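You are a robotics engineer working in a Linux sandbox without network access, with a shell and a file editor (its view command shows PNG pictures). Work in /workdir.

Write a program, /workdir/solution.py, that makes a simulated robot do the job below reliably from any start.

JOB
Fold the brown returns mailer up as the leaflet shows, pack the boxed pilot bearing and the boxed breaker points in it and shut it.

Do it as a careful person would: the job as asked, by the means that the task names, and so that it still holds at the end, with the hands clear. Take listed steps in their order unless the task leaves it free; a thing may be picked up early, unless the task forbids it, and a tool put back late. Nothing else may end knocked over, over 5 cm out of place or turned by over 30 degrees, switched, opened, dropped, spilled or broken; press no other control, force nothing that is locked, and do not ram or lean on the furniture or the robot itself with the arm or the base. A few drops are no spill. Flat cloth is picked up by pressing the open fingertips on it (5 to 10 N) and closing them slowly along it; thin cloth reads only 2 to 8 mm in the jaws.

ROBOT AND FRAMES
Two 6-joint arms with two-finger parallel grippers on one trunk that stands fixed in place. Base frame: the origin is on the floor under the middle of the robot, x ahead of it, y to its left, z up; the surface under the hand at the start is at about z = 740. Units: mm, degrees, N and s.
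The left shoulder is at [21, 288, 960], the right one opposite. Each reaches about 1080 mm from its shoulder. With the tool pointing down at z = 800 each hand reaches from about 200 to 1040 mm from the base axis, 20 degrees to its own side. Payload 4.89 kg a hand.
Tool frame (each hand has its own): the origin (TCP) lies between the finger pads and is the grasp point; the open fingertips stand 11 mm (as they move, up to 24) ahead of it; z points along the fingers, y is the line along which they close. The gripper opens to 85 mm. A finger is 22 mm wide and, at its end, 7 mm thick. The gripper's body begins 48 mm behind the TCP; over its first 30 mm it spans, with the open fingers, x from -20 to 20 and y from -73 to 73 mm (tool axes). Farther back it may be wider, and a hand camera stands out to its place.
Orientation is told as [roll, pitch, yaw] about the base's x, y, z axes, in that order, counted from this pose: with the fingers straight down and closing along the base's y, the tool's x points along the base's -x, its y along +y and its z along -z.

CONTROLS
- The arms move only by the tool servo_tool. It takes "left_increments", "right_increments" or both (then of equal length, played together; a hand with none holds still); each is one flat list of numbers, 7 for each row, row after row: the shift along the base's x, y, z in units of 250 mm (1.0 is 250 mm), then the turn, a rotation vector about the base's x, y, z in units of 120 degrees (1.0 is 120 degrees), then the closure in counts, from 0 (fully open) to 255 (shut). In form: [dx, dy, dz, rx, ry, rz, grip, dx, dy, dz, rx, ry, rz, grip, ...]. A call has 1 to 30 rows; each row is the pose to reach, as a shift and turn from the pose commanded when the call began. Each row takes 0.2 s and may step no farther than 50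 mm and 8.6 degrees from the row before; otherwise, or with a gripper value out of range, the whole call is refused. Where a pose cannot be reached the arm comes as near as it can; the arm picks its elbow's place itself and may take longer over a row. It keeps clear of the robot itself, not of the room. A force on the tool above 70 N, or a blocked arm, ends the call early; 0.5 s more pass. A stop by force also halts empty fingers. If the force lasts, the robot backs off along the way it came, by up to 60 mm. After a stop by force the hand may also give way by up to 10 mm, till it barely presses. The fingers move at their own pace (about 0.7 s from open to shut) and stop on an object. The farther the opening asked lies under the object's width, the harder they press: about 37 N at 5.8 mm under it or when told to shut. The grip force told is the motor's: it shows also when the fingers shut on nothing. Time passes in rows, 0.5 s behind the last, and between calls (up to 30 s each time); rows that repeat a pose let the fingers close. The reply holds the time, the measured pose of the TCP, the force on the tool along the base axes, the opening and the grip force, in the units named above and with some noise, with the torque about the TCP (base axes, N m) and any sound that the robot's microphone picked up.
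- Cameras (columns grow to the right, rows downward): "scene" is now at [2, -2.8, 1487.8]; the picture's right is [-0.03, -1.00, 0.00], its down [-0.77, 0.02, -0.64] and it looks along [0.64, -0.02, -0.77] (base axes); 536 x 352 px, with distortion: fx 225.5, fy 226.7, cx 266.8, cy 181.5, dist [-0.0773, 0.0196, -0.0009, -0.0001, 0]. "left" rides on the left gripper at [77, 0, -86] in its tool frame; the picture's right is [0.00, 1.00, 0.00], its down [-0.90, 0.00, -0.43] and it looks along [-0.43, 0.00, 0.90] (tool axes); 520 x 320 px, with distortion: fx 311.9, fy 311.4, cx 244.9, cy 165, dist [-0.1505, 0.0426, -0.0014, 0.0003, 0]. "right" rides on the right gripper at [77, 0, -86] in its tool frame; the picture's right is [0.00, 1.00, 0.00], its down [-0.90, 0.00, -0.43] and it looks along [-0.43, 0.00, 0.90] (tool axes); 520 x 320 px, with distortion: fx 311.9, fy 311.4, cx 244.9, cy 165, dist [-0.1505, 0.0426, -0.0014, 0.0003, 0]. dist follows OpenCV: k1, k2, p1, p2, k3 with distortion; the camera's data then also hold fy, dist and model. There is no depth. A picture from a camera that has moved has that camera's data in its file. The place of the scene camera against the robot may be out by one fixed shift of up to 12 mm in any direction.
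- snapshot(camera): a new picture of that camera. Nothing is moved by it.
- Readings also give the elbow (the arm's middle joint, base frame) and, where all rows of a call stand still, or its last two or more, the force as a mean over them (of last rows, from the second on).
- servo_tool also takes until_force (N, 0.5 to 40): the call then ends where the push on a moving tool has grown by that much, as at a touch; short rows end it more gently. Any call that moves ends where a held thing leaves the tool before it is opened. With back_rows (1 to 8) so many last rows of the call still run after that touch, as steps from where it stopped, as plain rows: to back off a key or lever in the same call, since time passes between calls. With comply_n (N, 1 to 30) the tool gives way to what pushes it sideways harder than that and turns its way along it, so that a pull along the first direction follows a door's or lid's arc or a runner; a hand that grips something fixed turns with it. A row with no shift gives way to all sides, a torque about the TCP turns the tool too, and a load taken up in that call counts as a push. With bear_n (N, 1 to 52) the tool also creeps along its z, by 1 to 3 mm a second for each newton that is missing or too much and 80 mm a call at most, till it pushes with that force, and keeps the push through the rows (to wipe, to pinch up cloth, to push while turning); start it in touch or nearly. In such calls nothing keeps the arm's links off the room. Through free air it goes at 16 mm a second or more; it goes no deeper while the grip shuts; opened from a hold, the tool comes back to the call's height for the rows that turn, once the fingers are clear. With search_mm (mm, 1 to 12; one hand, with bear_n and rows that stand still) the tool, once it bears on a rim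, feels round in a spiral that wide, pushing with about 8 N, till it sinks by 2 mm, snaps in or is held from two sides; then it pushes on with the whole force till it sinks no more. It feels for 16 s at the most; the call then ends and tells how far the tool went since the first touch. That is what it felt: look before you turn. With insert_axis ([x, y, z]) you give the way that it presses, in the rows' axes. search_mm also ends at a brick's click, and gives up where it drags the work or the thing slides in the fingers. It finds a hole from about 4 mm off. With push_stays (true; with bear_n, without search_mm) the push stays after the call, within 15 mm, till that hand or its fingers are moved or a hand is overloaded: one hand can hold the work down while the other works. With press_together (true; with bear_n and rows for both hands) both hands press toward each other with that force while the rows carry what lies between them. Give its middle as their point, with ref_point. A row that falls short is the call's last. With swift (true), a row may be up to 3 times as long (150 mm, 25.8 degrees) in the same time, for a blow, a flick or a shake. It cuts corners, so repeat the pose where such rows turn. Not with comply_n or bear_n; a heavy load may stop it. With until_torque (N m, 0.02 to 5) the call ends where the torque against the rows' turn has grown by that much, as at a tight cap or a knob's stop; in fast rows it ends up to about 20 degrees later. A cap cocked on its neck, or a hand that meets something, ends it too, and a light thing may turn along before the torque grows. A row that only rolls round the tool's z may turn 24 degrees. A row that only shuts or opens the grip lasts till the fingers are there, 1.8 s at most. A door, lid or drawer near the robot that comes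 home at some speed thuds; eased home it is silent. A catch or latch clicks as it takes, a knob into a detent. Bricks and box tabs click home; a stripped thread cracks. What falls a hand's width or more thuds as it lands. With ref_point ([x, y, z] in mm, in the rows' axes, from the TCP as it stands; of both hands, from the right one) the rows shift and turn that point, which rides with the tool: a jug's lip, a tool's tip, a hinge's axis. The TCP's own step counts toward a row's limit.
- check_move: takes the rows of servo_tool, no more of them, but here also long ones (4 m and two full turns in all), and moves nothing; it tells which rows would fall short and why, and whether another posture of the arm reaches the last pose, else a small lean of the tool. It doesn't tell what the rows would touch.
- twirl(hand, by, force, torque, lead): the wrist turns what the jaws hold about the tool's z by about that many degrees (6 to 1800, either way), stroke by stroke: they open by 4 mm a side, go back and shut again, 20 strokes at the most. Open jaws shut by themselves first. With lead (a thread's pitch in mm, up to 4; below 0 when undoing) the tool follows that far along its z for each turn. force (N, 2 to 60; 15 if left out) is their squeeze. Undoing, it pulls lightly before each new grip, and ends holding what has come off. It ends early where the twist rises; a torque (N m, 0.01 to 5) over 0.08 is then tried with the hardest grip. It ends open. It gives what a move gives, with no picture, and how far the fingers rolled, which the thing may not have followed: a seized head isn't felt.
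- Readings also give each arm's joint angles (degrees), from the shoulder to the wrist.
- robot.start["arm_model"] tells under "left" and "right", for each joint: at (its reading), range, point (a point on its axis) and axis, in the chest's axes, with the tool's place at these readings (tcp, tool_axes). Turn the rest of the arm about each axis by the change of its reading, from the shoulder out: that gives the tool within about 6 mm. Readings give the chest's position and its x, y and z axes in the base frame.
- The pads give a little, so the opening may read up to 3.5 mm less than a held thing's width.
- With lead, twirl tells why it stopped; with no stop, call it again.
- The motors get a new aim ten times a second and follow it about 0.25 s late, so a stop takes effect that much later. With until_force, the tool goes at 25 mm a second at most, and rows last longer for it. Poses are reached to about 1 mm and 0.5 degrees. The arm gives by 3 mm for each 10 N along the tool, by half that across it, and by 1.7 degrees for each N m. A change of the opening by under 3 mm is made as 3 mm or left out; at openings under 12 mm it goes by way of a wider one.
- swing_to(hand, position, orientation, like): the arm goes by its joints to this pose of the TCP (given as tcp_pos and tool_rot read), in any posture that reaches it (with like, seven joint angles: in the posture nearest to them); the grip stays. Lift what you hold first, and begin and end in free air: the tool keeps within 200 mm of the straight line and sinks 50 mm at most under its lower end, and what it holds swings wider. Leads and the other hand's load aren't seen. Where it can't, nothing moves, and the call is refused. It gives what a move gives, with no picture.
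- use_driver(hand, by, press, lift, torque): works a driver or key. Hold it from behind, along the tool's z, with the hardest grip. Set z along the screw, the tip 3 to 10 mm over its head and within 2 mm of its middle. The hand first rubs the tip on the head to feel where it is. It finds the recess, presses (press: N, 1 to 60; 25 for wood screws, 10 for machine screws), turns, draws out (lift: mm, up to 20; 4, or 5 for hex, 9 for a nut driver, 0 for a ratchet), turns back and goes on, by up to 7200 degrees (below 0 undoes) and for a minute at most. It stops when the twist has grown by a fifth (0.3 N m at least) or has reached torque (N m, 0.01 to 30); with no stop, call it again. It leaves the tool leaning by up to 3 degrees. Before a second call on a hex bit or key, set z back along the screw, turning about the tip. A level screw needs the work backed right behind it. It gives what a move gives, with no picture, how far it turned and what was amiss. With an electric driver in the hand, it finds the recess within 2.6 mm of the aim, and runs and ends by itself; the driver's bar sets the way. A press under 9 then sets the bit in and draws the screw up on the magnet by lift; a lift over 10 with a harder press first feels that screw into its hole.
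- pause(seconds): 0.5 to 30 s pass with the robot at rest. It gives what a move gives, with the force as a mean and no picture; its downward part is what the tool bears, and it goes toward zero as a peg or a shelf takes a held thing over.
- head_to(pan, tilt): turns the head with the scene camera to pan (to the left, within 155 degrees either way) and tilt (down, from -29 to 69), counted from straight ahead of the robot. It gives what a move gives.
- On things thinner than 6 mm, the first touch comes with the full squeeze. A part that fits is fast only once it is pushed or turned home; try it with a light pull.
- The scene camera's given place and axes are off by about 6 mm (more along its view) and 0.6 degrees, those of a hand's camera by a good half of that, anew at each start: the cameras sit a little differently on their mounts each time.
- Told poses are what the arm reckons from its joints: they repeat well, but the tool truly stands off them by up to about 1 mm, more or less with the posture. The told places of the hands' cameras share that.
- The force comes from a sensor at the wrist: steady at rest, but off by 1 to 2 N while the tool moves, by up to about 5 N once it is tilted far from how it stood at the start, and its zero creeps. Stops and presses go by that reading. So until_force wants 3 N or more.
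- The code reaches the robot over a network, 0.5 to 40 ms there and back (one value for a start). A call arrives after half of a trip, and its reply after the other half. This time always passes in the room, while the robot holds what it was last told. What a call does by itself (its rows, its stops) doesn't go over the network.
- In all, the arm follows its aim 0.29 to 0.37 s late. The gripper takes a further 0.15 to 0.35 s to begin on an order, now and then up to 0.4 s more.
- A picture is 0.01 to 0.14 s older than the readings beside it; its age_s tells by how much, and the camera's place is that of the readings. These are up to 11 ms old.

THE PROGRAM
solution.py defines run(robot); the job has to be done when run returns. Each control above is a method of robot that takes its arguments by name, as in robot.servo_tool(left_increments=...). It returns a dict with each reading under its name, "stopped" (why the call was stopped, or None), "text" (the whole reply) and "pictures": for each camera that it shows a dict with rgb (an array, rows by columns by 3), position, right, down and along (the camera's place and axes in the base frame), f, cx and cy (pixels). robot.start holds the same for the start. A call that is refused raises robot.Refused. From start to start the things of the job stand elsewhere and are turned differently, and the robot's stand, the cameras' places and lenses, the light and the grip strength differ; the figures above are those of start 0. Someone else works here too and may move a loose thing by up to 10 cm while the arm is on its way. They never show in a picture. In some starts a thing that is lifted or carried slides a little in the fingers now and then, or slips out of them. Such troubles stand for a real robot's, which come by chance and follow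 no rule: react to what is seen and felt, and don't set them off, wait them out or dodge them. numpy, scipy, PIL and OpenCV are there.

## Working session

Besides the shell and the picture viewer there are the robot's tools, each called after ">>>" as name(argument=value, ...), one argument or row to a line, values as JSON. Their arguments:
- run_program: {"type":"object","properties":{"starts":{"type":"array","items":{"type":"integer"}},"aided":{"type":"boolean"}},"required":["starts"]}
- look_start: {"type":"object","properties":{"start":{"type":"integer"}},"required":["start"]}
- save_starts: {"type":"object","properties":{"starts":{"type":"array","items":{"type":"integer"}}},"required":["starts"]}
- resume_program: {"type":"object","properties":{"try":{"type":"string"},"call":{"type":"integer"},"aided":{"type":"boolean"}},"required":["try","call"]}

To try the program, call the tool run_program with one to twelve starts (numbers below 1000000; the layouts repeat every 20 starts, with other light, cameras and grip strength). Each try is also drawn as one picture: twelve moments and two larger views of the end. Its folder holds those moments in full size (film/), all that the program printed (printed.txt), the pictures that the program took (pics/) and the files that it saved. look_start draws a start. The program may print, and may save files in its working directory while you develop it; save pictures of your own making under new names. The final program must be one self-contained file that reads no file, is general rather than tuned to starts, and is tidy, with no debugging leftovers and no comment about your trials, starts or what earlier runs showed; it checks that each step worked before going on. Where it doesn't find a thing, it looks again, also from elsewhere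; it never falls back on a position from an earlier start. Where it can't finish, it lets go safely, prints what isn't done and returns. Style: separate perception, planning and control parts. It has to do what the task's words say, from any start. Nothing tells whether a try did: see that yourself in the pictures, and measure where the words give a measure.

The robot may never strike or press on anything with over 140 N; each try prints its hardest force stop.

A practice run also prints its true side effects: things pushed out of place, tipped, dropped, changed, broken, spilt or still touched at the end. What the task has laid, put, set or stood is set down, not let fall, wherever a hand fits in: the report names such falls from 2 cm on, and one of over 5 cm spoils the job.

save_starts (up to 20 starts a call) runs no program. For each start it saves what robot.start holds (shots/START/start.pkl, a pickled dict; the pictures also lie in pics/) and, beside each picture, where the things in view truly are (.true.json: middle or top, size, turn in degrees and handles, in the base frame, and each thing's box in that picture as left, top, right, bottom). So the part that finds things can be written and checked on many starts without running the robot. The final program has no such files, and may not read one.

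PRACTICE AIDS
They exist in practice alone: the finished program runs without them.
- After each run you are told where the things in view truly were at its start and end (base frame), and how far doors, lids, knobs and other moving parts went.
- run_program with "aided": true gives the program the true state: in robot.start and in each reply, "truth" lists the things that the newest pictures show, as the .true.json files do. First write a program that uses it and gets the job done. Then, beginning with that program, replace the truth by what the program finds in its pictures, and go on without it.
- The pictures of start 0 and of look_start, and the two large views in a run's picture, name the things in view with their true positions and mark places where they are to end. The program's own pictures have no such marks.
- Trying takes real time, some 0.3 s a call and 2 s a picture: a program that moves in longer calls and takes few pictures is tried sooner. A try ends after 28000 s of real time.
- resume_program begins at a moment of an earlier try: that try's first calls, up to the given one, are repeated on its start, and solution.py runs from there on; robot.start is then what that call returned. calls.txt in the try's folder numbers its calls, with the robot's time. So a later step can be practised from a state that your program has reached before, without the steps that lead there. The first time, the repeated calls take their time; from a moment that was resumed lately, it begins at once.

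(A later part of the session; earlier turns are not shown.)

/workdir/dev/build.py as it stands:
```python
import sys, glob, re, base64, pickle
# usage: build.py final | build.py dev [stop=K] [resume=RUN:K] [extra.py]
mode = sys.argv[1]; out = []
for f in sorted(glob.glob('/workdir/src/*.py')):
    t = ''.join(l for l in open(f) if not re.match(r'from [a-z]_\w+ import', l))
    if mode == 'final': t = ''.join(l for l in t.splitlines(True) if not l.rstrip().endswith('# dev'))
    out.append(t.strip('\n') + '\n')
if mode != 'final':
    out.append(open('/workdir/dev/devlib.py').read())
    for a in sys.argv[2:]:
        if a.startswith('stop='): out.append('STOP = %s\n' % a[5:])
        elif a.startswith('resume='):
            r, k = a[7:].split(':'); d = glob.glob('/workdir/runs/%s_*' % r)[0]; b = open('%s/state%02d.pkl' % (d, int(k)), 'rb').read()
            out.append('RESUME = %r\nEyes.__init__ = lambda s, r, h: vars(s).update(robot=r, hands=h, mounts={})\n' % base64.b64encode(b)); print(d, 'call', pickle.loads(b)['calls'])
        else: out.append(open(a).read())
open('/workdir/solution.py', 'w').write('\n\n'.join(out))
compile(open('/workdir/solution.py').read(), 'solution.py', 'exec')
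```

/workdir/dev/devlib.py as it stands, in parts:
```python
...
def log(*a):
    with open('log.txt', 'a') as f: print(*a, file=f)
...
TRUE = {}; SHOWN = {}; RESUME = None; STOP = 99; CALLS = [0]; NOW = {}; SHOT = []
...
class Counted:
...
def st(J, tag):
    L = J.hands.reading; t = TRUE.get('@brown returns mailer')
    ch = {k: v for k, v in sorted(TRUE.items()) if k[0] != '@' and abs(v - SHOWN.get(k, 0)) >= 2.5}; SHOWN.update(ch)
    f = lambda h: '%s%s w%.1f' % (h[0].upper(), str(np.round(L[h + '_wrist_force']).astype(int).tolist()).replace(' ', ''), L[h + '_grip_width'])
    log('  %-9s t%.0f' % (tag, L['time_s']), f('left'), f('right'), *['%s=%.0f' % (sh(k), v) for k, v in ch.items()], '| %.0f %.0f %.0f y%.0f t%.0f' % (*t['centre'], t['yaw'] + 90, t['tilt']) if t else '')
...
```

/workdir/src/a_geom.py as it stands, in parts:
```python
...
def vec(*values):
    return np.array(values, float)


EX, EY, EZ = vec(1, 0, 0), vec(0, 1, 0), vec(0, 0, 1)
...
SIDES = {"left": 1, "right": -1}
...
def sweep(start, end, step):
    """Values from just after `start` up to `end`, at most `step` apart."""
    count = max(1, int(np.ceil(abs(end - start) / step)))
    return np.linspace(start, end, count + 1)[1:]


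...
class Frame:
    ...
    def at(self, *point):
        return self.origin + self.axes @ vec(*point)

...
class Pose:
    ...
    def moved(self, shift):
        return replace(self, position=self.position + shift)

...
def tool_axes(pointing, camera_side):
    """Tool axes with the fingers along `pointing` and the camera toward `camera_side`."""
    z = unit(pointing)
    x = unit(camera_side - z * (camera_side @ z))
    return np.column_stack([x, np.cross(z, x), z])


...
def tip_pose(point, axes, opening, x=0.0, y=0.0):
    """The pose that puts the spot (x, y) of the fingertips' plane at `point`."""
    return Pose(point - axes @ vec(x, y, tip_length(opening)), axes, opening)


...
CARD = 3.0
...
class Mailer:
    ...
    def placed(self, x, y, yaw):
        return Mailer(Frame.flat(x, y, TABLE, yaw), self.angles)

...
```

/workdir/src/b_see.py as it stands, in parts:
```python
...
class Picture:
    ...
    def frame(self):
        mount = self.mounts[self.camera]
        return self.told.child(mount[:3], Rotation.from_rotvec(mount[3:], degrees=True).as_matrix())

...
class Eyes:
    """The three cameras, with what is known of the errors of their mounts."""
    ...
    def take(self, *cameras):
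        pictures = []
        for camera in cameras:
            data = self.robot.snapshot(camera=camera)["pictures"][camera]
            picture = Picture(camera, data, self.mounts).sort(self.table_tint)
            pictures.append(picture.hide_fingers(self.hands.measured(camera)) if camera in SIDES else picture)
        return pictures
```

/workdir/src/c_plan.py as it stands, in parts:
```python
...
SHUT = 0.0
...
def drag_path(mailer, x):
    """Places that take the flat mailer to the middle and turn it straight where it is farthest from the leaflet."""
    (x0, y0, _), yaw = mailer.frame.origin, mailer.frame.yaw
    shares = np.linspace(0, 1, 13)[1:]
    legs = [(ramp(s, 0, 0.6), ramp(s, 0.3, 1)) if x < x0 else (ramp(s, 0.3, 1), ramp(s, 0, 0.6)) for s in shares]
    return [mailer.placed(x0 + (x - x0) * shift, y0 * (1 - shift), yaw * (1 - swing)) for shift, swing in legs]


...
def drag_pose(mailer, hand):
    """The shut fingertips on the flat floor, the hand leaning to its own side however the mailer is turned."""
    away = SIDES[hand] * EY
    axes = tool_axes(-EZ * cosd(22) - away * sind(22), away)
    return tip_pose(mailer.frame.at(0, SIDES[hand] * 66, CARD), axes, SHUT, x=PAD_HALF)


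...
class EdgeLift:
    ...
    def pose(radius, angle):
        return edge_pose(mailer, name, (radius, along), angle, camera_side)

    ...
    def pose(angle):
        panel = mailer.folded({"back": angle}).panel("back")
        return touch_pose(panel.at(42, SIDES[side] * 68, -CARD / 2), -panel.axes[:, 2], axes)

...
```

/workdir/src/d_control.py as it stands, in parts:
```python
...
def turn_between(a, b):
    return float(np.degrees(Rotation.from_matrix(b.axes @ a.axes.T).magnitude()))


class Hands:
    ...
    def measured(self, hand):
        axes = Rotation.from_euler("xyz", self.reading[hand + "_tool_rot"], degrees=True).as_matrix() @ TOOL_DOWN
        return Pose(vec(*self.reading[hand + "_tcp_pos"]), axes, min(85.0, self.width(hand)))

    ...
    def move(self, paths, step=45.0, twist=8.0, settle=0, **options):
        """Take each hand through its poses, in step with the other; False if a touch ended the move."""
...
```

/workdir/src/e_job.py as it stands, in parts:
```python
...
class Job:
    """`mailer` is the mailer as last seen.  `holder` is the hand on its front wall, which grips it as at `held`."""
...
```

>>> run_program(
  starts=[0],
  aided=true,
)

```text
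start 0: the program ran to its end; ended at 375 s after 200 calls; force stops 2, the hardest at 70 N; side effects: none; picture: runs/042_start0/film.png
truly, at the start (base frame, mm): brown returns mailer middle [596.0, -83.0, 741.0], turned -93.0 degrees; boxed pilot bearing middle [669.0, 228.0, 749.0], turned -128.0 degrees; brown returns mailer inside top [600.0, -83.0, 743.0], turned -93.0 degrees; boxed breaker points middle [590.0, -372.0, 749.0], turned -87.0 degrees; brown returns mailer left inner wall middle [606.0, 106.0, 741.0], turned to -0.0 degrees (shut 90.0, open 0.0); brown returns mailer left wall top middle [604.0, 72.0, 741.0], turned to -0.0 degrees (shut 90.0, open 0.0); brown returns mailer left front ear middle [520.0, 29.0, 741.0], turned to -0.0 degrees (shut 90.0, open 0.0); brown returns mailer left outer wall middle [602.0, 37.0, 741.0], turned to -0.0 degrees (shut 90.0, open 0.0); brown returns mailer right inner wall middle [586.0, -271.0, 741.0], turned to -0.0 degrees (shut 90.0, open 0.0); brown returns mailer right wall top middle [587.0, -237.0, 741.0], turned to -0.0 degrees (shut 90.0, open 0.0); brown returns mailer left back ear middle [683.0, 20.0, 741.0], turned to 0.0 degrees (shut 90.0, open 0.0); brown returns mailer right outer wall middle [589.0, -202.0, 741.0], turned to -0.0 degrees (shut 90.0, open 0.0); brown returns mailer front wall middle [513.0, -78.0, 741.0], turned to 0.0 degrees (shut 90.0, open 0.0); brown returns mailer right back ear middle [671.0, -194.0, 741.0], turned to 0.0 degrees (shut 90.0, open 0.0); brown returns mailer right front ear middle [508.0, -186.0, 741.0], turned to -0.0 degrees (shut 90.0, open 0.0); brown returns mailer left lid wing middle [765.0, 9.0, 741.0], turned to 0.0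 degrees (shut 90.0, open 0.0)
truly, at the end (base frame, mm): brown returns mailer middle [594.0, -1.0, 741.0], turned -92.0 degrees; boxed pilot bearing middle [680.0, 305.0, 749.0], turned -129.0 degrees; brown returns mailer inside top [598.0, -1.0, 743.0], turned -92.0 degrees; boxed breaker points middle [590.0, -435.0, 749.0], turned -88.0 degrees; brown returns mailer right inner wall middle [589.0, -147.0, 793.0], turned to 55.9 degrees (shut 90.0, open 0.0); brown returns mailer right lid wing middle [667.0, -103.0, 852.0], turned to 0.1 degrees (shut 90.0, open 0.0); brown returns mailer right front ear middle [539.0, -85.0, 779.0], turned to 87.0 degrees (shut 90.0, open 0.0); brown returns mailer left front ear middle [544.0, 87.0, 779.0], turned to 87.5 degrees (shut 90.0, open 0.0); brown returns mailer left lid wing middle [673.0, 97.0, 852.0], turned to 0.1 degrees (shut 90.0, open 0.0); brown returns mailer tuck flap middle [687.0, -3.0, 928.0], turned to -0.0 degrees (shut 90.0, open 0.0); brown returns mailer right wall top middle [589.0, -152.0, 761.0], turned to 31.6 degrees (shut 90.0, open 0.0); brown returns mailer right back ear middle [629.0, -96.0, 775.0], turned to 65.5 degrees (shut 90.0, open 0.0); brown returns mailer right outer wall middle [590.0, -119.0, 750.0], turned to 15.3 degrees (shut 90.0, open 0.0); brown returns mailer left back ear middle [632.0, 86.0, 776.0], turned to 83.9 degrees (shut 90.0, open 0.0); brown returns mailer lid middle [670.0, -3.0, 852.0], turned to 0.0 degrees (shut 90.0, open 0.0); brown returns mailer front wall middle [523.0, 2.0, 766.0], turned to 51.9 degrees (shut 90.0, open 0.0)
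truly, parts that move: brown returns mailer left inner wall turns from 90 (shut) to 0 (open) degrees: -0 at the start, -0.1 to 0.1 on the way, 0.1 at the end; brown returns mailer left wall top turns from 90 (shut) to 0 (open) degrees: -0 at the start, -0.2 to 4.7 on the way, 0.6 at the end; brown returns mailer left front ear turns from 90 (shut) to 0 (open) degrees: -0 at the start, -0 to 171.6 on the way, 87.5 at the end; brown returns mailer left outer wall turns from 90 (shut) to 0 (open) degrees: -0 at the start, -0 to 9.8 on the way, 0.2 at the end; brown returns mailer right inner wall turns from 90 (shut) to 0 (open) degrees: -0 at the start, -0.1 to 115.3 on the way, 55.9 at the end; brown returns mailer right wall top turns from 90 (shut) to 0 (open) degrees: -0 at the start, -0.1 to 64.8 on the way, 31.6 at the end; brown returns mailer left back ear turns from 90 (shut) to 0 (open) degrees: 0 at the start, -49.3 to 165.3 on the way, 83.9 at the end; brown returns mailer right outer wall turns from 90 (shut) to 0 (open) degrees: -0 at the start, -0.3 to 90.4 on the way, 15.3 at the end
Could not raise the front wall: a move was cut short (stopped in row 3 (right hand): the force on the tool passed its limit at 70 N (the readings are from after the stop); the commanded pose is now the measured one)
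Could not raise the front wall: a move was cut short (stopped in row 6 (right hand): the force on the tool passed its limit at 70 N (the readings are from after the stop); the commanded pose is now the measured one)
Could not roll the right side in: the tabs did not click home
Could not roll the right side in: the side did not fold double
Could not roll the right side in: the side did not fold double
Could not roll the right side in: the side did not fold double
Not done: roll the right side in; roll the left side in; pack the boxed breaker points; pack the boxed pilot bearing; fold the right wing in; fold the left wing in; tuck the lid in
```

```bash
cd /workdir && cut -c1-200 runs/042_start0/log.txt
```

```text
== 0 find the mailer and the parts (call 0)
      share 0.97 [(216, 6)]
      share 0.69 [(116, 4), (104, 54), (138, 19), (68, 110)]
  seen1 t0 595 -83 y-3.1 err -1.4 +0.5 -0.1
      mounts {'scene': [1.0, 7.2, 19.2, 0.9, 0.0, 0.4], 'left': [1.7, 1.3, -1.9, 0.1, 0.1, 0.0], 'right': [3.1, -2.1, -4.8, 0.4, 0.3, -0.1]}
  yellow by scene 589 -370 y93  err -1.4 +1.9 -0
  blue by scene 667 226 y51  err -1.6 -1.9 -1
      table 420.0 910.0 (560, 540, 570)
== 1 make room (call 8)
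  yellow by right 588 -372 y93  err -1.9 +0.4 -0
  picked    t17 L[0,0,0] w85.1 R[0,-1,1] w36.0 | 596 -83 741 y-3 t0
  down      t21 L[0,0,0] w85.1 R[0,0,0] w36.0 | 596 -83 741 y-3 t0
  yellow by right 589 -434 y92  err -1.2 +0.5 +0
  blue by left 669 226 y-38  err -0.3 -1.8 -0
  picked    t36 L[0,0,0] w52.0 R[0,0,0] w52.0 | 596 -83 741 y-3 t0
  down      t39 L[0,0,-1] w52.0 R[0,0,0] w52.0 | 596 -83 741 y-3 t0
  blue by left 679 304 y51  err -0.5 -1.4 -0
== 2 raise the front wall (call 30)
      share 0.98 [(170, 8), (99, 0), (89, 0)]
  seen2 t0 594 -83 y-3.2 err -1.7 +0.1 -0.2
  pressed   t50 L[-3,1,13] w0.0 R[-3,0,16] w0.0 | 596 -83 741 y-3 t0
  dragged   t53 L[5,-5,11] w0.0 R[-3,-4,15] w0.0 | 572 -19 741 y1 t0
      share 0.97 [(164, 13), (114, 0), (81, 0)]
  seen3 t0 571 -20 y1.6 err -1.3 -1.6 -0.4
  pressed   t57 L[-4,1,14] w0.0 R[-3,-2,15] w0.0 | 572 -18 741 y2 t0
  !! stopped in row 3 (right hand): the force on the tool passed its limit at 70 N (the readings are from after the stop); the commanded pose is now the measured one ['left', 'right'] []
  TROUBLE a move was cut short (stopped in row 3 (right hand): the force on the tool passed its limit at 70 N (the readings are from after the stop); the commanded pose is now the measured one) t58 L[
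      share 0.97 [(162, 9), (94, 1), (98, 0)]
  seen4 t0 569 -16 y1.3 err -1.1 -0.4 -0.7
  pressed   t76 L[-3,0,15] w0.0 R[-3,-1,16] w0.0 | 570 -16 741 y2 t0
  !! stopped in row 6 (right hand): the force on the tool passed its limit at 70 N (the readings are from after the stop); the commanded pose is now the measured one [] []
  TROUBLE a move was cut short (stopped in row 6 (right hand): the force on the tool passed its limit at 70 N (the readings are from after the stop); the commanded pose is now the measured one) t77 L[
      share 0.97 [(152, 9), (91, 0), (101, 0)]
  seen5 t0 566 -12 y1.6 err -0.9 +0.0 -0.4
      share 0.71 [(102, 65), (59, 2)]
  seen6 t0 566 -12 y1.6 err -0.9 -0.4 -0.4
  bite      t100 L[-2,0,32] w85.7 R[-12,-2,2] w61.6 | 569 -12 741 y2 t0
  lifted    t104 L[4,-1,30] w86.0 R[-14,1,2] w61.6 front=70 | 570 -12 741 y2 t0
  holding   t112 L[-3,1,32] w86.0 R[3,-1,4] w3.2 front=47 | 570 -12 741 y2 t0
== 3 raise the back wall (call 82)
      share 0.87 [(185, 44), (108, 1)]
  seen7 t0 542 -0 y-0.2 err +0.1 +1.0 -0.2
  bite      t125 L[4,10,2] w60.8 R[-4,-9,9] w3.2 front=80 | 541 -4 741 y-1 t0
  lifted    t129 L[1,2,2] w60.5 R[-4,-5,8] w3.2 Lbe=75 | 541 -3 741 y-1 t0
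  ear grip  t137 L[0,-3,0] w2.9 R[-1,0,7] w3.2 Lbe=60 | 542 -1 741 y0 t0
  wall up   t141 L[1,0,2] w3.2 R[-1,-1,6] w3.2 back=95 Lbe=-0 | 543 -1 741 y0 t0
  over      t154 L[4,-1,16] w4.3 R[0,0,1] w85.1 back=154 front=41 Lbe=-49 Louter=4 Rbe=-43 | 536 -1 748 y-2 t4
      share 0.94 [(200, 11), (218, 9), (197, 21)]
  seen8 t0 541 -3 y-0.8 err -1.3 -0.5 +0.2 back=84/84 front=37/36 Lbe=0/-1 lid=0/0 Rbe=-21/-22
  holding   t171 L[0,0,0] w85.1 R[1,1,4] w3.2 back=81 front=49 Lbe=-1 Louter=0 Rbe=-22 | 544 -2 741 y-1 t0
== 4 fold the left ears in (call 112)
      share 0.82 [(166, 55), (224, 31)]
  seen9 t0 571 -2 y-0.3 err -1.0 -1.6 -0.3 back=80/79 Lbe=-1/-1 lid=0/0 Rbe=-20/-22
  back ear  t183 L[-1,1,0] w0.0 R[-1,0,9] w2.9 back=73 front=74 Lbe=165 | 572 -1 742 y-1 t0
  front ear t193 L[0,0,0] w0.0 R[0,-2,7] w3.2 Lbe=84 Lfe=172 | 572 -1 741 y0 t0
      share 0.85 [(181, 45), (244, 31)]
  seen10 t0 570 -2 y-0.1 err -1.8 -2.3 -0.1 back=84/84 Lbe=82/84 Lfe=70/88 lid=1/0 Rbe=-21/-21
== 5 fold the right ears in (call 129)
  holding   t215 L[0,0,1] w3.2 R[0,0,0] w25.9 back=82 front=84 Lfe=88 | 572 -1 742 y0 t0
      share 0.76 [(163, 82), (189, 29)]
  seen11 t0 569 -0 y-0.5 err -0.6 +0.6 -0.5 back=82/81 Lbe=86/84 Lfe=70/88 lid=-1/0 Rbe=-18/-21
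  back ear  t226 L[0,2,1] w2.9 R[0,-2,1] w0.0 back=73 front=74 Rbe=164 | 571 0 742 y0 t0
  front ear t236 L[-2,1,0] w2.9 R[2,-2,0] w0.0 Rbe=83 Rfe=171 | 570 -1 742 y0 t0
      share 0.79 [(172, 80), (202, 22)]
  seen12 t0 569 0 y-0.4 err -1.6 +1.0 -0.4 back=83/82 Lbe=86/84 Lfe=70/88 lid=-1/0 Rbe=87/83 Rfe=76/87
== 6 roll the right side in (call 152)
  under     t253 L[0,0,1] w3.2 R[1,-1,0] w0.0 back=81 front=60 Louter=10 Rfe=87 | 570 1 757 y0 t10
  over      t259 L[-1,2,1] w2.9 R[0,-2,1] w0.0 front=89 Louter=1 Rbe=90 Rfe=90 Rinner=13 Router=90 Rtop=56 | 571 0 742 y0 t0
  astride   t265 L[0,0,1] w3.2 R[0,0,2] w28.4 Rinner=96 Rtop=65 | 571 -1 742 y0 t0
  squeezed  t268 L[0,2,1] w2.9 R[0,-1,0] w9.2 Rinner=115 | 571 0 742 y0 t0
  rim       t273 L[1,-1,0] w3.2 R[-6,1,28] w0.0 Rfe=87 Rinner=78 Router=51 Rtop=40 | 571 -1 741 y0 t0
  TROUBLE the tabs did not click home t274 L[0,0,1] w3.2 R[0,0,0] w0.0 Rbe=83 Rinner=63 Rtop=36 | 571 -1 742 y0 t0
  under     t284 L[-1,1,1] w3.2 R[1,-2,0] w0.0 front=60 Louter=10 | 571 1 756 y0 t10
  over      t290 L[-1,-1,4] w3.2 R[0,0,0] w0.0 front=90 Louter=0 | 572 -1 742 y0 t0
  astride   t296 L[3,0,1] w3.2 R[-4,-1,4] w27.5 back=90 Rbe=78 Rinner=84 Router=0 Rtop=42 | 573 0 741 y1 t0
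  squeezed  t299 L[3,0,2] w3.2 R[-2,-1,1] w2.9 Rbe=83 Rinner=62 Router=12 Rtop=34 | 574 0 741 y1 t0
  TROUBLE the side did not fold double t303 L[0,0,2] w3.2 R[0,0,0] w0.0 back=82 Rbe=70 Rinner=57 Router=15 | 572 -1 742 y0 t0
  under     t313 L[0,1,4] w3.2 R[1,-2,0] w0.0 front=59 Louter=10 | 571 1 756 y0 t9
  over      t319 L[-1,0,4] w2.9 R[0,0,0] w0.0 front=90 Louter=1 | 571 -1 742 y0 t0
  astride   t325 L[0,1,2] w3.2 R[0,0,0] w28.4 back=79 Rinner=60 | 571 -1 742 y0 t0
  squeezed  t328 L[0,0,4] w3.2 R[0,-1,0] w3.2 Rfe=91 | 571 -1 741 y0 t0
  TROUBLE the side did not fold double t331 L[-1,1,4] w3.2 R[0,-1,0] w0.0 Rbe=65 Rfe=87 Rinner=56 Rtop=32 | 571 -1 741 y0 t0
  under     t341 L[-2,1,5] w3.2 R[1,-2,0] w0.0 front=60 Louter=10 | 571 1 756 y0 t10
  over      t347 L[-2,0,8] w2.9 R[0,-1,0] w0.0 front=90 Louter=1 | 572 -1 742 y0 t0
  astride   t353 L[0,0,5] w3.2 R[0,0,0] w28.4 Rinner=61 Rtop=34 | 572 -1 742 y0 t0
  squeezed  t356 L[0,0,4] w3.2 R[0,-1,0] w3.2 Rfe=90 | 572 -1 741 y0 t0
  TROUBLE the side did not fold double t359 L[-1,1,5] w3.2 R[0,0,0] w0.0 Rfe=87 Rinner=56 Rtop=32 | 572 -2 741 y0 t0
```

```bash
cd /workdir && cat > dev/x1.py <<'EOF'
def exp(self):
    hands, x = self.hands, 560
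    hands.move({hand: [drag_pose(self.mailer, hand).moved(70 * EZ), drag_pose(self.mailer, hand).moved(8 * EZ)] for hand in SIDES})
    hands.move({hand: [drag_pose(self.mailer, hand).moved(-7 * EZ)] for hand in SIDES}, step=6, settle=1); st(self, 'pressed')
    for m in drag_path(self.mailer, x)[:9]:
        hands.move({hand: [drag_pose(m, hand).moved(-7 * EZ)] for hand in SIDES}, step=7); st(self, '%.0f %.0f' % tuple(m.frame.origin[:2]))
        log('      ', [((hands.measured(h).position - hands.pose[h].position).round(1), round(turn_between(hands.measured(h), hands.pose[h]), 1)) for h in SIDES])
    self.eyes.take('scene')
Job.raise_front = exp
EOF
python3 dev/build.py dev resume=042:2 stop=3 dev/x1.py; sed -n 31,48p runs/042_start0/calls.txt | cut -c1-150
```

```text
/workdir/runs/042_start0 call 30
31 46.8 s servo_tool
32 46.8 s snapshot
33 46.9 s snapshot
34 46.9 s snapshot
35 48.2 s servo_tool
36 49.7 s servo_tool
37 53.0 s servo_tool
38 54.3 s servo_tool
39 54.3 s snapshot
40 54.4 s snapshot
41 54.5 s snapshot
42 55.7 s servo_tool
43 57.2 s servo_tool
44 58.4 s servo_tool
45 61.1 s servo_tool
46 63.0 s servo_tool
47 64.7 s servo_tool
48 67.2 s servo_tool
```

>>> resume_program(
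  try="042_start0",
  call=30,
  aided=true,
)

```text
start 0: the program ran to its end; ended at 58 s after 12 calls; force stops 0; side effects: return box is still touched; picture: runs/043_start0/film.png
truly, at the start (base frame, mm): brown returns mailer middle [596.0, -83.0, 741.0], turned -93.0 degrees; boxed pilot bearing middle [669.0, 228.0, 749.0], turned -128.0 degrees; brown returns mailer inside top [600.0, -83.0, 743.0], turned -93.0 degrees; boxed breaker points middle [590.0, -372.0, 749.0], turned -87.0 degrees; brown returns mailer left inner wall middle [606.0, 106.0, 741.0], turned to -0.0 degrees (shut 90.0, open 0.0); brown returns mailer left wall top middle [604.0, 72.0, 741.0], turned to -0.0 degrees (shut 90.0, open 0.0); brown returns mailer left front ear middle [520.0, 29.0, 741.0], turned to -0.0 degrees (shut 90.0, open 0.0); brown returns mailer left outer wall middle [602.0, 37.0, 741.0], turned to -0.0 degrees (shut 90.0, open 0.0); brown returns mailer right inner wall middle [586.0, -271.0, 741.0], turned to -0.0 degrees (shut 90.0, open 0.0); brown returns mailer right wall top middle [587.0, -237.0, 741.0], turned to -0.0 degrees (shut 90.0, open 0.0); brown returns mailer left back ear middle [683.0, 20.0, 741.0], turned to 0.0 degrees (shut 90.0, open 0.0); brown returns mailer right outer wall middle [589.0, -202.0, 741.0], turned to -0.0 degrees (shut 90.0, open 0.0); brown returns mailer front wall middle [513.0, -78.0, 741.0], turned to 0.0 degrees (shut 90.0, open 0.0); brown returns mailer right back ear middle [671.0, -194.0, 741.0], turned to 0.0 degrees (shut 90.0, open 0.0); brown returns mailer right front ear middle [508.0, -186.0, 741.0], turned to -0.0 degrees (shut 90.0, open 0.0); brown returns mailer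 left lid wing middle [765.0, 9.0, 741.0], turned to 0.0 degrees (shut 90.0, open 0.0)
truly, at the end (base frame, mm): brown returns mailer middle [571.0, -18.0, 741.0], turned -89.0 degrees; boxed pilot bearing middle [680.0, 305.0, 749.0], turned -129.0 degrees; brown returns mailer inside top [575.0, -18.0, 743.0], turned -89.0 degrees; boxed breaker points middle [590.0, -435.0, 749.0], turned -88.0 degrees; brown returns mailer left outer wall middle [568.0, 101.0, 742.0], turned to 0.2 degrees (shut 90.0, open 0.0); brown returns mailer left wall top middle [567.0, 136.0, 742.0], turned to -0.1 degrees (shut 90.0, open 0.0); brown returns mailer right outer wall middle [573.0, -138.0, 742.0], turned to 0.0 degrees (shut 90.0, open 0.0); brown returns mailer left front ear middle [486.0, 87.0, 742.0], turned to 0.5 degrees (shut 90.0, open 0.0); brown returns mailer front wall middle [488.0, -20.0, 742.0], turned to 1.0 degrees (shut 90.0, open 0.0); brown returns mailer left back ear middle [649.0, 91.0, 742.0], turned to 0.7 degrees (shut 90.0, open 0.0); brown returns mailer right front ear middle [492.0, -128.0, 742.0], turned to 0.3 degrees (shut 90.0, open 0.0); brown returns mailer left inner wall middle [566.0, 170.0, 742.0], turned to -0.1 degrees (shut 90.0, open 0.0); brown returns mailer back wall middle [654.0, -17.0, 741.0], turned to 0.0 degrees (shut 90.0, open 0.0); brown returns mailer right wall top middle [574.0, -173.0, 742.0], turned to -0.0 degrees (shut 90.0, open 0.0); brown returns mailer right back ear middle [655.0, -124.0, 742.0], turned to 0.4 degrees (shut 90.0, open 0.0); brown returns mailer right inner wall middle [575.0, -207.0, 742.0], turned to -0.0 degrees (shut 90.0, open 0.0)
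truly, parts that move: brown returns mailer left inner wall turns from 90 (shut) to 0 (open) degrees: -0 at the start, -0.1 to -0 on the way, -0.1 at the end; brown returns mailer left wall top turns from 90 (shut) to 0 (open) degrees: -0 at the start, -0.1 to -0 on the way, -0.1 at the end; brown returns mailer left front ear turns from 90 (shut) to 0 (open) degrees: -0 at the start, -0 to 0.5 on the way, 0.5 at the end; brown returns mailer left outer wall turns from 90 (shut) to 0 (open) degrees: -0 at the start, -0 to 0.6 on the way, 0.2 at the end; brown returns mailer right inner wall turns from 90 (shut) to 0 (open) degrees: -0 at the start, -0 to -0 on the way, -0 at the end; brown returns mailer right wall top turns from 90 (shut) to 0 (open) degrees: -0 at the start, -0 to -0 on the way, -0 at the end; brown returns mailer left back ear turns from 90 (shut) to 0 (open) degrees: 0 at the start, 0 to 0.7 on the way, 0.7 at the end; brown returns mailer right outer wall turns from 90 (shut) to 0 (open) degrees: -0 at the start, -0 to 0.3 on the way, 0 at the end
The mailer is folded, packed and shut.
```

```bash
cd /workdir && cut -c1-200 runs/043_start0/log.txt; ls runs/043_start0/film
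```

```text
== 2 raise the front wall (call 30)
  pressed   t48 L[-3,1,13] w0.0 R[-3,0,15] w0.0 | 596 -83 741 y-3 t0
  590 -71   t50 L[2,-6,14] w0.0 R[1,-8,14] w0.0 | 594 -76 741 y-3 t0
       [(array([ 1.6, -1.7,  6.1]), 1.0), (array([ 2.1, -2.8,  6.1]), 0.5)]
  585 -60   t51 L[2,-5,13] w0.0 R[1,-6,13] w0.0 | 591 -67 741 y-3 t0
       [(array([ 1.9, -1.6,  6. ]), 0.9), (array([ 1.3, -2.6,  6.1]), 0.5)]
  580 -48   t52 L[1,-4,14] w0.0 R[4,-7,12] w0.0 | 587 -58 741 y-2 t0
       [(array([ 1.3, -1.9,  6. ]), 0.9), (array([ 1.8, -3. ,  6.2]), 0.6)]
  575 -37   t53 L[2,-4,12] w0.0 R[2,-7,14] w0.0 | 584 -49 741 y-2 t0
       [(array([ 1.9, -1.3,  6. ]), 0.8), (array([ 1.3, -2.6,  6. ]), 0.5)]
  571 -25   t54 L[1,-3,13] w0.0 R[2,-7,13] w0.0 | 580 -39 741 y-1 t0
       [(array([ 1.7, -1.3,  6.2]), 0.7), (array([ 1.5, -1.9,  6.3]), 0.5)]
  566 -14   t55 L[3,-1,10] w0.0 R[1,-7,12] w0.0 | 576 -30 741 y0 t0
       [(array([ 1.8, -0.2,  5.2]), 0.7), (array([ 1.2, -2.6,  6.3]), 0.5)]
  561 -2    t56 L[2,-3,9] w0.0 R[2,-7,14] w0.0 | 571 -21 741 y1 t0
       [(array([ 1.2, -1. ,  4.6]), 0.6), (array([ 1.6, -2.5,  6.2]), 0.5)]
  560 -0    t57 L[3,-4,11] w0.0 R[1,-7,14] w0.0 | 571 -19 741 y1 t0
       [(array([ 1.4, -1.1,  4.6]), 0.8), (array([ 1.5, -2.4,  6.2]), 0.4)]
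  560 -0    t58 L[3,-4,11] w0.0 R[1,-6,15] w0.0 | 571 -18 741 y1 t0
       [(array([ 1.8, -1. ,  4.5]), 0.7), (array([ 1.1, -2.3,  6.2]), 0.4)]
00_0s.png
01_7s.png
02_13s.png
03_19s.png
04_24s.png
05_31s.png
06_41s.png
07_47s.png
08_53s.png
09_58s.png
10_58s.png
11_58s.png
```

```bash
cd /workdir && grep TROUBLE runs/042_start0/log.txt | head -2 | cut -c170-; cat > dev/x1.py <<'EOF'
def run(robot):
    robot = Counted(robot); Eyes.__init__ = lambda s, r, h: vars(s).update(robot=r, hands=h, mounts={})
    self = Job(robot); hands = self.hands; m0 = self.mailer.placed(571, -20, 1.6)
    log(robot.start['left_joint angles'], robot.start['right_joint angles'])
    hands.pose = {hand: drag_pose(m0, hand).moved(-7 * EZ) for hand in SIDES}; hands.aim = dict(hands.pose); st(self, 'start')
    path = drag_path(m0, 560)
    for ms in (path[:1], path[1:2], path[2:3], path[3:4], path[4:]):
        try: hands.move({hand: [drag_pose(m, hand).moved(-7 * EZ) for m in ms] for hand in SIDES}, step=14)
        except Trouble: log(hands.reading['text'])
        st(self, '%.0f %.0f' % tuple(ms[-1].frame.origin[:2]))
        log('      ', [((hands.measured(h).position - hands.pose[h].position).round(1), round(turn_between(hands.measured(h), hands.pose[h]), 1)) for h in SIDES])
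    robot.snapshot(camera='right')
EOF
python3 dev/build.py dev dev/x1.py
```

```text
is now the measured one) t58 L[0,0,0] w0.0 R[0,-1,2] w0.0 | 571 -16 741 y2 t0
is now the measured one) t77 L[-3,2,6] w0.0 R[0,-1,2] w0.0 | 569 -12 741 y2 t0
```

>>> resume_program(
  try="042_start0",
  call=43,
  aided=true,
)

```text
start 0: the program ran to its end; ended at 62 s after 6 calls; force stops 1, the hardest at 70 N; side effects: return box is still touched; picture: runs/044_start0/film.png
truly, at the start (base frame, mm): brown returns mailer middle [596.0, -83.0, 741.0], turned -93.0 degrees; boxed pilot bearing middle [669.0, 228.0, 749.0], turned -128.0 degrees; brown returns mailer inside top [600.0, -83.0, 743.0], turned -93.0 degrees; boxed breaker points middle [590.0, -372.0, 749.0], turned -87.0 degrees; brown returns mailer left inner wall middle [606.0, 106.0, 741.0], turned to -0.0 degrees (shut 90.0, open 0.0); brown returns mailer left wall top middle [604.0, 72.0, 741.0], turned to -0.0 degrees (shut 90.0, open 0.0); brown returns mailer left front ear middle [520.0, 29.0, 741.0], turned to -0.0 degrees (shut 90.0, open 0.0); brown returns mailer left outer wall middle [602.0, 37.0, 741.0], turned to -0.0 degrees (shut 90.0, open 0.0); brown returns mailer right inner wall middle [586.0, -271.0, 741.0], turned to -0.0 degrees (shut 90.0, open 0.0); brown returns mailer right wall top middle [587.0, -237.0, 741.0], turned to -0.0 degrees (shut 90.0, open 0.0); brown returns mailer left back ear middle [683.0, 20.0, 741.0], turned to 0.0 degrees (shut 90.0, open 0.0); brown returns mailer right outer wall middle [589.0, -202.0, 741.0], turned to -0.0 degrees (shut 90.0, open 0.0); brown returns mailer front wall middle [513.0, -78.0, 741.0], turned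 to 0.0 degrees (shut 90.0, open 0.0); brown returns mailer right back ear middle [671.0, -194.0, 741.0], turned to 0.0 degrees (shut 90.0, open 0.0); brown returns mailer right front ear middle [508.0, -186.0, 741.0], turned to -0.0 degrees (shut 90.0, open 0.0); brown returns mailer left lid wing middle [765.0, 9.0, 741.0], turned to 0.0 degrees (shut 90.0, open 0.0)
truly, at the end (base frame, mm): brown returns mailer middle [568.0, -9.0, 741.0], turned -88.0 degrees; boxed pilot bearing middle [680.0, 305.0, 749.0], turned -129.0 degrees; brown returns mailer inside top [572.0, -9.0, 743.0], turned -88.0 degrees; boxed breaker points middle [590.0, -435.0, 749.0], turned -88.0 degrees; brown returns mailer left outer wall middle [564.0, 111.0, 742.0], turned to 0.4 degrees (shut 90.0, open 0.0); brown returns mailer right outer wall middle [573.0, -129.0, 742.0], turned to 0.3 degrees (shut 90.0, open 0.0); brown returns mailer right front ear middle [491.0, -120.0, 742.0], turned to 0.1 degrees (shut 90.0, open 0.0); brown returns mailer left wall top middle [563.0, 145.0, 742.0], turned to -0.2 degrees (shut 90.0, open 0.0); brown returns mailer right wall top middle [574.0, -164.0, 742.0], turned to -0.2 degrees (shut 90.0, open 0.0); brown returns mailer left front ear middle [483.0, 95.0, 742.0], turned to 0.6 degrees (shut 90.0, open 0.0); brown returns mailer left back ear middle [646.0, 101.0, 742.0], turned to 0.7 degrees (shut 90.0, open 0.0); brown returns mailer right back ear middle [654.0, -114.0, 742.0], turned to 0.1 degrees (shut 90.0, open 0.0); brown returns mailer front wall middle [486.0, -12.0, 742.0], turned to 1.3 degrees (shut 90.0, open 0.0); brown returns mailer back wall middle [652.0, -7.0, 741.0], turned to 0.0 degrees (shut 90.0, open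 0.0); brown returns mailer left inner wall middle [562.0, 179.0, 742.0], turned to -0.1 degrees (shut 90.0, open 0.0); brown returns mailer right inner wall middle [575.0, -198.0, 742.0], turned to -0.1 degrees (shut 90.0, open 0.0)
truly, parts that move: brown returns mailer left inner wall turns from 90 (shut) to 0 (open) degrees: -0 at the start, -0.1 to -0 on the way, -0.1 at the end; brown returns mailer left wall top turns from 90 (shut) to 0 (open) degrees: -0 at the start, -0.2 to -0 on the way, -0.2 at the end; brown returns mailer left front ear turns from 90 (shut) to 0 (open) degrees: -0 at the start, -0 to 0.6 on the way, 0.6 at the end; brown returns mailer left outer wall turns from 90 (shut) to 0 (open) degrees: -0 at the start, -0 to 0.7 on the way, 0.4 at the end; brown returns mailer right inner wall turns from 90 (shut) to 0 (open) degrees: -0 at the start, -0.1 to -0 on the way, -0.1 at the end; brown returns mailer right wall top turns from 90 (shut) to 0 (open) degrees: -0 at the start, -0.2 to -0 on the way, -0.2 at the end; brown returns mailer left back ear turns from 90 (shut) to 0 (open) degrees: 0 at the start, 0 to 0.7 on the way, 0.7 at the end; brown returns mailer right outer wall turns from 90 (shut) to 0 (open) degrees: -0 at the start, -0 to 0.7 on the way, 0.3 at the end
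```

```bash
cd /workdir && cut -c1-300 runs/044_start0/log.txt
```

```text
[15.9, 35.6, 0.0, 110.2, 152.1, 68.8, -72.7] [11.8, 34.0, 0.0, 113.0, 152.0, 68.4, -77.2]
  start     t57 L[-4,1,14] w0.0 R[-3,-2,15] w0.0 | 572 -18 741 y2 t0
  569 -17   t58 L[0,-6,13] w0.0 R[-1,-7,15] w0.0 | 572 -18 741 y2 t0
       [(array([ 1.1, -2. ,  6. ]), 0.6), (array([ 0.5, -2. ,  6. ]), 0.5)]
  568 -14   t59 L[3,-5,13] w0.0 R[0,-8,14] w0.0 | 571 -15 741 y2 t0
       [(array([ 1. , -1.3,  6.1]), 0.5), (array([ 0.9, -1.8,  6. ]), 0.6)]
  566 -12   t60 L[3,-4,13] w0.0 R[2,-8,15] w0.0 | 570 -13 741 y2 t0
       [(array([ 1.2, -1.2,  6. ]), 0.5), (array([ 1.2, -2.2,  6. ]), 0.7)]
  565 -9    t61 L[2,-4,14] w0.0 R[2,-8,15] w0.0 | 569 -11 741 y2 t0
       [(array([ 1.5, -1.6,  6. ]), 0.5), (array([ 1.6, -2.2,  6.3]), 0.7)]
  !! stopped in row 3 (right hand): the force on the tool passed its limit at 70 N (the readings are from after the stop); the commanded pose is now the measured one [] []
time_s: 61.8
left_tcp_pos: [563.9, 55.9, 769.0]
left_tool_rot: [0.3, -22.4, -89.9]
left_wrist_force: [-0.4, -0.3, 0.4]
left_torque: [0.04, -0.06, 0.01]
left_grip_width: 0.0
left_grip_force: 26.9
left_joint angles: [14.8, 34.6, 0.0, 112.2, 153.1, 68.4, -73.8]
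left_elbow: [291.9, 352.1, 1309.9]
right_tcp_pos: [567.5, -74.5, 769.2]
right_tool_rot: [-0.6, -21.6, 90.2]
right_wrist_force: [-0.2, -0.5, 0.7]
right_torque: [0.09, -0.02, -0.02]
right_grip_width: 0.0
right_grip_force: 26.8
right_joint angles: [13.2, 33.9, 0.0, 113.0, 152.6, 69.1, -75.8]
right_elbow: [289.1, -359.0, 1312.9]
left joints allow a turn about the tool's z of: [100.0, -250.0]
right joints allow a turn about the tool's z of: [250.0, -100.0]
chest position: [-0.2, 0.1, 960.1]
chest axes: [[1.0, 0.0001, 0.0], [-0.0001, 1.0, 0.0001], [0.0, -0.0001, 1.0]]
head pan, tilt: [-1.8, 50.4]
stops so far: 1, the hardest at 70 N
stopped in row 3 (right hand): the force on the tool passed its limit at 70 N (the readings are from after the stop); the commanded pose is now the measured one
  560 -0    t62 L[0,0,0] w0.0 R[0,0,1] w0.0 | 568 -9 741 y2 t0
       [(array([0., 0., 0.]), 0.0), (array([0., 0., 0.]), 0.0)]
```

```bash
cd /workdir && cat > dev/x1.py <<'EOF'
def exp(self):
    hands = self.hands
    def dp(m, hand, dz): return tip_pose(m.frame.at(0, SIDES[hand] * 120, CARD + dz), tool_axes(-EZ, SIDES[hand] * EY), SHUT)
    for depth, step, goal in ((3, 14, (560, 0, 0)), (3, 3, (560, 30, 0)), (7, 14, (600, -50, 0)), (7, 3, (590, -20, 0)), (4, 14, (590, -20, 30)), (4, 25, (560, 0, 0))):
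        m = self.mailer; t = TRUE['@brown returns mailer']; a = vec(*t['centre'][:2], t['yaw'] + 90); m = m.placed(*a)
        hands.move({hand: [dp(m, hand, 30), dp(m, hand, 6)] for hand in SIDES})
        hands.move({hand: [dp(m, hand, -depth)] for hand in SIDES}, step=6, settle=1); st(self, 'pressed')
        path = [m.placed(*(a + (vec(*goal) - a) * s)) for s in sweep(0, 1, 0.2)]
        try: hands.move({hand: [dp(m, hand, -depth) for m in path] for hand in SIDES}, step=step, settle=1)
        except Trouble: pass
        st(self, '%s' % (goal,)); hands.move({hand: [hands.pose[hand].moved(30 * EZ)] for hand in SIDES})
Job.raise_front = exp
EOF
python3 dev/build.py dev resume=042:2 stop=3 dev/x1.py
```

```text
/workdir/runs/042_start0 call 30
```

>>> resume_program(
  try="042_start0",
  call=30,
  aided=true,
)

```text
start 0: the program ran to its end; ended at 83 s after 24 calls; force stops 0; side effects: none; picture: runs/045_start0/film.png
truly, at the start (base frame, mm): brown returns mailer middle [596.0, -83.0, 741.0], turned -93.0 degrees; boxed pilot bearing middle [669.0, 228.0, 749.0], turned -128.0 degrees; brown returns mailer inside top [600.0, -83.0, 743.0], turned -93.0 degrees; boxed breaker points middle [590.0, -372.0, 749.0], turned -87.0 degrees; brown returns mailer left inner wall middle [606.0, 106.0, 741.0], turned to -0.0 degrees (shut 90.0, open 0.0); brown returns mailer left wall top middle [604.0, 72.0, 741.0], turned to -0.0 degrees (shut 90.0, open 0.0); brown returns mailer left front ear middle [520.0, 29.0, 741.0], turned to -0.0 degrees (shut 90.0, open 0.0); brown returns mailer left outer wall middle [602.0, 37.0, 741.0], turned to -0.0 degrees (shut 90.0, open 0.0); brown returns mailer right inner wall middle [586.0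, -271.0, 741.0], turned to -0.0 degrees (shut 90.0, open 0.0); brown returns mailer right wall top middle [587.0, -237.0, 741.0], turned to -0.0 degrees (shut 90.0, open 0.0); brown returns mailer left back ear middle [683.0, 20.0, 741.0], turned to 0.0 degrees (shut 90.0, open 0.0); brown returns mailer right outer wall middle [589.0, -202.0, 741.0], turned to -0.0 degrees (shut 90.0, open 0.0); brown returns mailer front wall middle [513.0, -78.0, 741.0], turned to 0.0 degrees (shut 90.0, open 0.0); brown returns mailer right back ear middle [671.0, -194.0, 741.0], turned to 0.0 degrees (shut 90.0, open 0.0); brown returns mailer right front ear middle [508.0, -186.0, 741.0], turned to -0.0 degrees (shut 90.0, open 0.0); brown returns mailer left lid wing middle [765.0, 9.0, 741.0], turned to 0.0 degrees (shut 90.0, open 0.0)
truly, at the end (base frame, mm): brown returns mailer middle [573.0, -5.0, 742.0], turned -84.0 degrees; boxed pilot bearing middle [680.0, 305.0, 749.0], turned -129.0 degrees; brown returns mailer inside top [577.0, -5.0, 743.0], turned -84.0 degrees; boxed breaker points middle [590.0, -435.0, 749.0], turned -88.0 degrees; brown returns mailer left outer wall middle [559.0, 114.0, 741.0], turned to -0.0 degrees (shut 90.0, open 0.0); brown returns mailer right outer wall middle [586.0, -124.0, 742.0], turned to 0.0 degrees (shut 90.0, open 0.0); brown returns mailer left wall top middle [555.0, 149.0, 742.0], turned to 0.7 degrees (shut 90.0, open 0.0); brown returns mailer right wall top middle [590.0, -159.0, 742.0], turned to 0.7 degrees (shut 90.0, open 0.0); brown returns mailer right front ear middle [504.0, -121.0, 742.0], turned to 0.1 degrees (shut 90.0, open 0.0); brown returns mailer left inner wall middle [551.0, 182.0, 742.0],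 turned to 0.0 degrees (shut 90.0, open 0.0); brown returns mailer right inner wall middle [594.0, -193.0, 742.0], turned to -0.0 degrees (shut 90.0, open 0.0); brown returns mailer left back ear middle [641.0, 111.0, 742.0], turned to 0.2 degrees (shut 90.0, open 0.0); brown returns mailer left front ear middle [479.0, 93.0, 742.0], turned to 0.2 degrees (shut 90.0, open 0.0); brown returns mailer right back ear middle [666.0, -103.0, 742.0], turned to 0.2 degrees (shut 90.0, open 0.0); brown returns mailer front wall middle [490.0, -14.0, 742.0], turned to 0.1 degrees (shut 90.0, open 0.0); brown returns mailer back wall middle [655.0, 4.0, 741.0], turned to 0.0 degrees (shut 90.0, open 0.0)
truly, parts that move: brown returns mailer left inner wall turns from 90 (shut) to 0 (open) degrees: -0 at the start, -0 to -0 on the way, 0 at the end; brown returns mailer left wall top turns from 90 (shut) to 0 (open) degrees: -0 at the start, -0 to 0.8 on the way, 0.7 at the end; brown returns mailer left front ear turns from 90 (shut) to 0 (open) degrees: -0 at the start, -0 to 0.2 on the way, 0.2 at the end; brown returns mailer left outer wall turns from 90 (shut) to 0 (open) degrees: -0 at the start, -0 to -0 on the way, -0 at the end; brown returns mailer right inner wall turns from 90 (shut) to 0 (open) degrees: -0 at the start, -0 to -0 on the way, -0 at the end; brown returns mailer right wall top turns from 90 (shut) to 0 (open) degrees: -0 at the start, -0 to 1.2 on the way, 0.7 at the end; brown returns mailer left back ear turns from 90 (shut) to 0 (open) degrees: 0 at the start, 0 to 0.2 on the way, 0.2 at the end; brown returns mailer right outer wall turns from 90 (shut) to 0 (open) degrees: -0 at the start, -0.1 to -0 on the way, 0 at the end
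The mailer is folded, packed and shut.
```

```bash
cd /workdir && cut -c1-200 runs/045_start0/log.txt
```

```text
== 2 raise the front wall (call 30)
  pressed   t48 L[0,0,5] w0.0 R[-2,0,6] w0.0 | 596 -83 741 y-3 t0
  (560, 0, 0) t51 L[1,-3,7] w0.0 R[1,-4,8] w0.0 | 573 -19 741 y-2 t0
  pressed   t54 L[-2,1,6] w0.0 R[-2,-1,7] w0.0 | 573 -19 741 y-2 t0
  (560, 30, 0) t59 L[1,-3,7] w0.0 R[-1,-4,10] w0.0 | 565 20 741 y-1 t0
  pressed   t62 L[-3,2,16] w0.0 R[-4,-2,14] w0.0 | 565 20 741 y-1 t0
  (600, -50, 0) t65 L[-3,6,17] w0.0 R[-2,6,12] w0.0 | 596 -38 741 y0 t0
  pressed   t69 L[-4,2,14] w0.0 R[-3,-2,15] w0.0 | 596 -38 741 y1 t0
  (590, -20, 0) t72 L[1,-6,12] w0.0 R[2,-6,14] w0.0 | 593 -24 741 y0 t0
  pressed   t75 L[-2,1,9] w0.0 R[-2,-1,8] w0.0 | 593 -24 741 y0 t0
  (590, -20, 30) t77 L[4,2,8] w0.0 R[-4,-3,12] w0.0 | 594 -21 741 y14 t0
  pressed   t80 L[-2,1,10] w0.0 R[-2,-1,9] w0.0 | 594 -21 741 y14 t0
  (560, 0, 0) t82 L[0,-4,10] w0.0 R[4,-1,9] w0.0 | 573 -5 741 y7 t0
```

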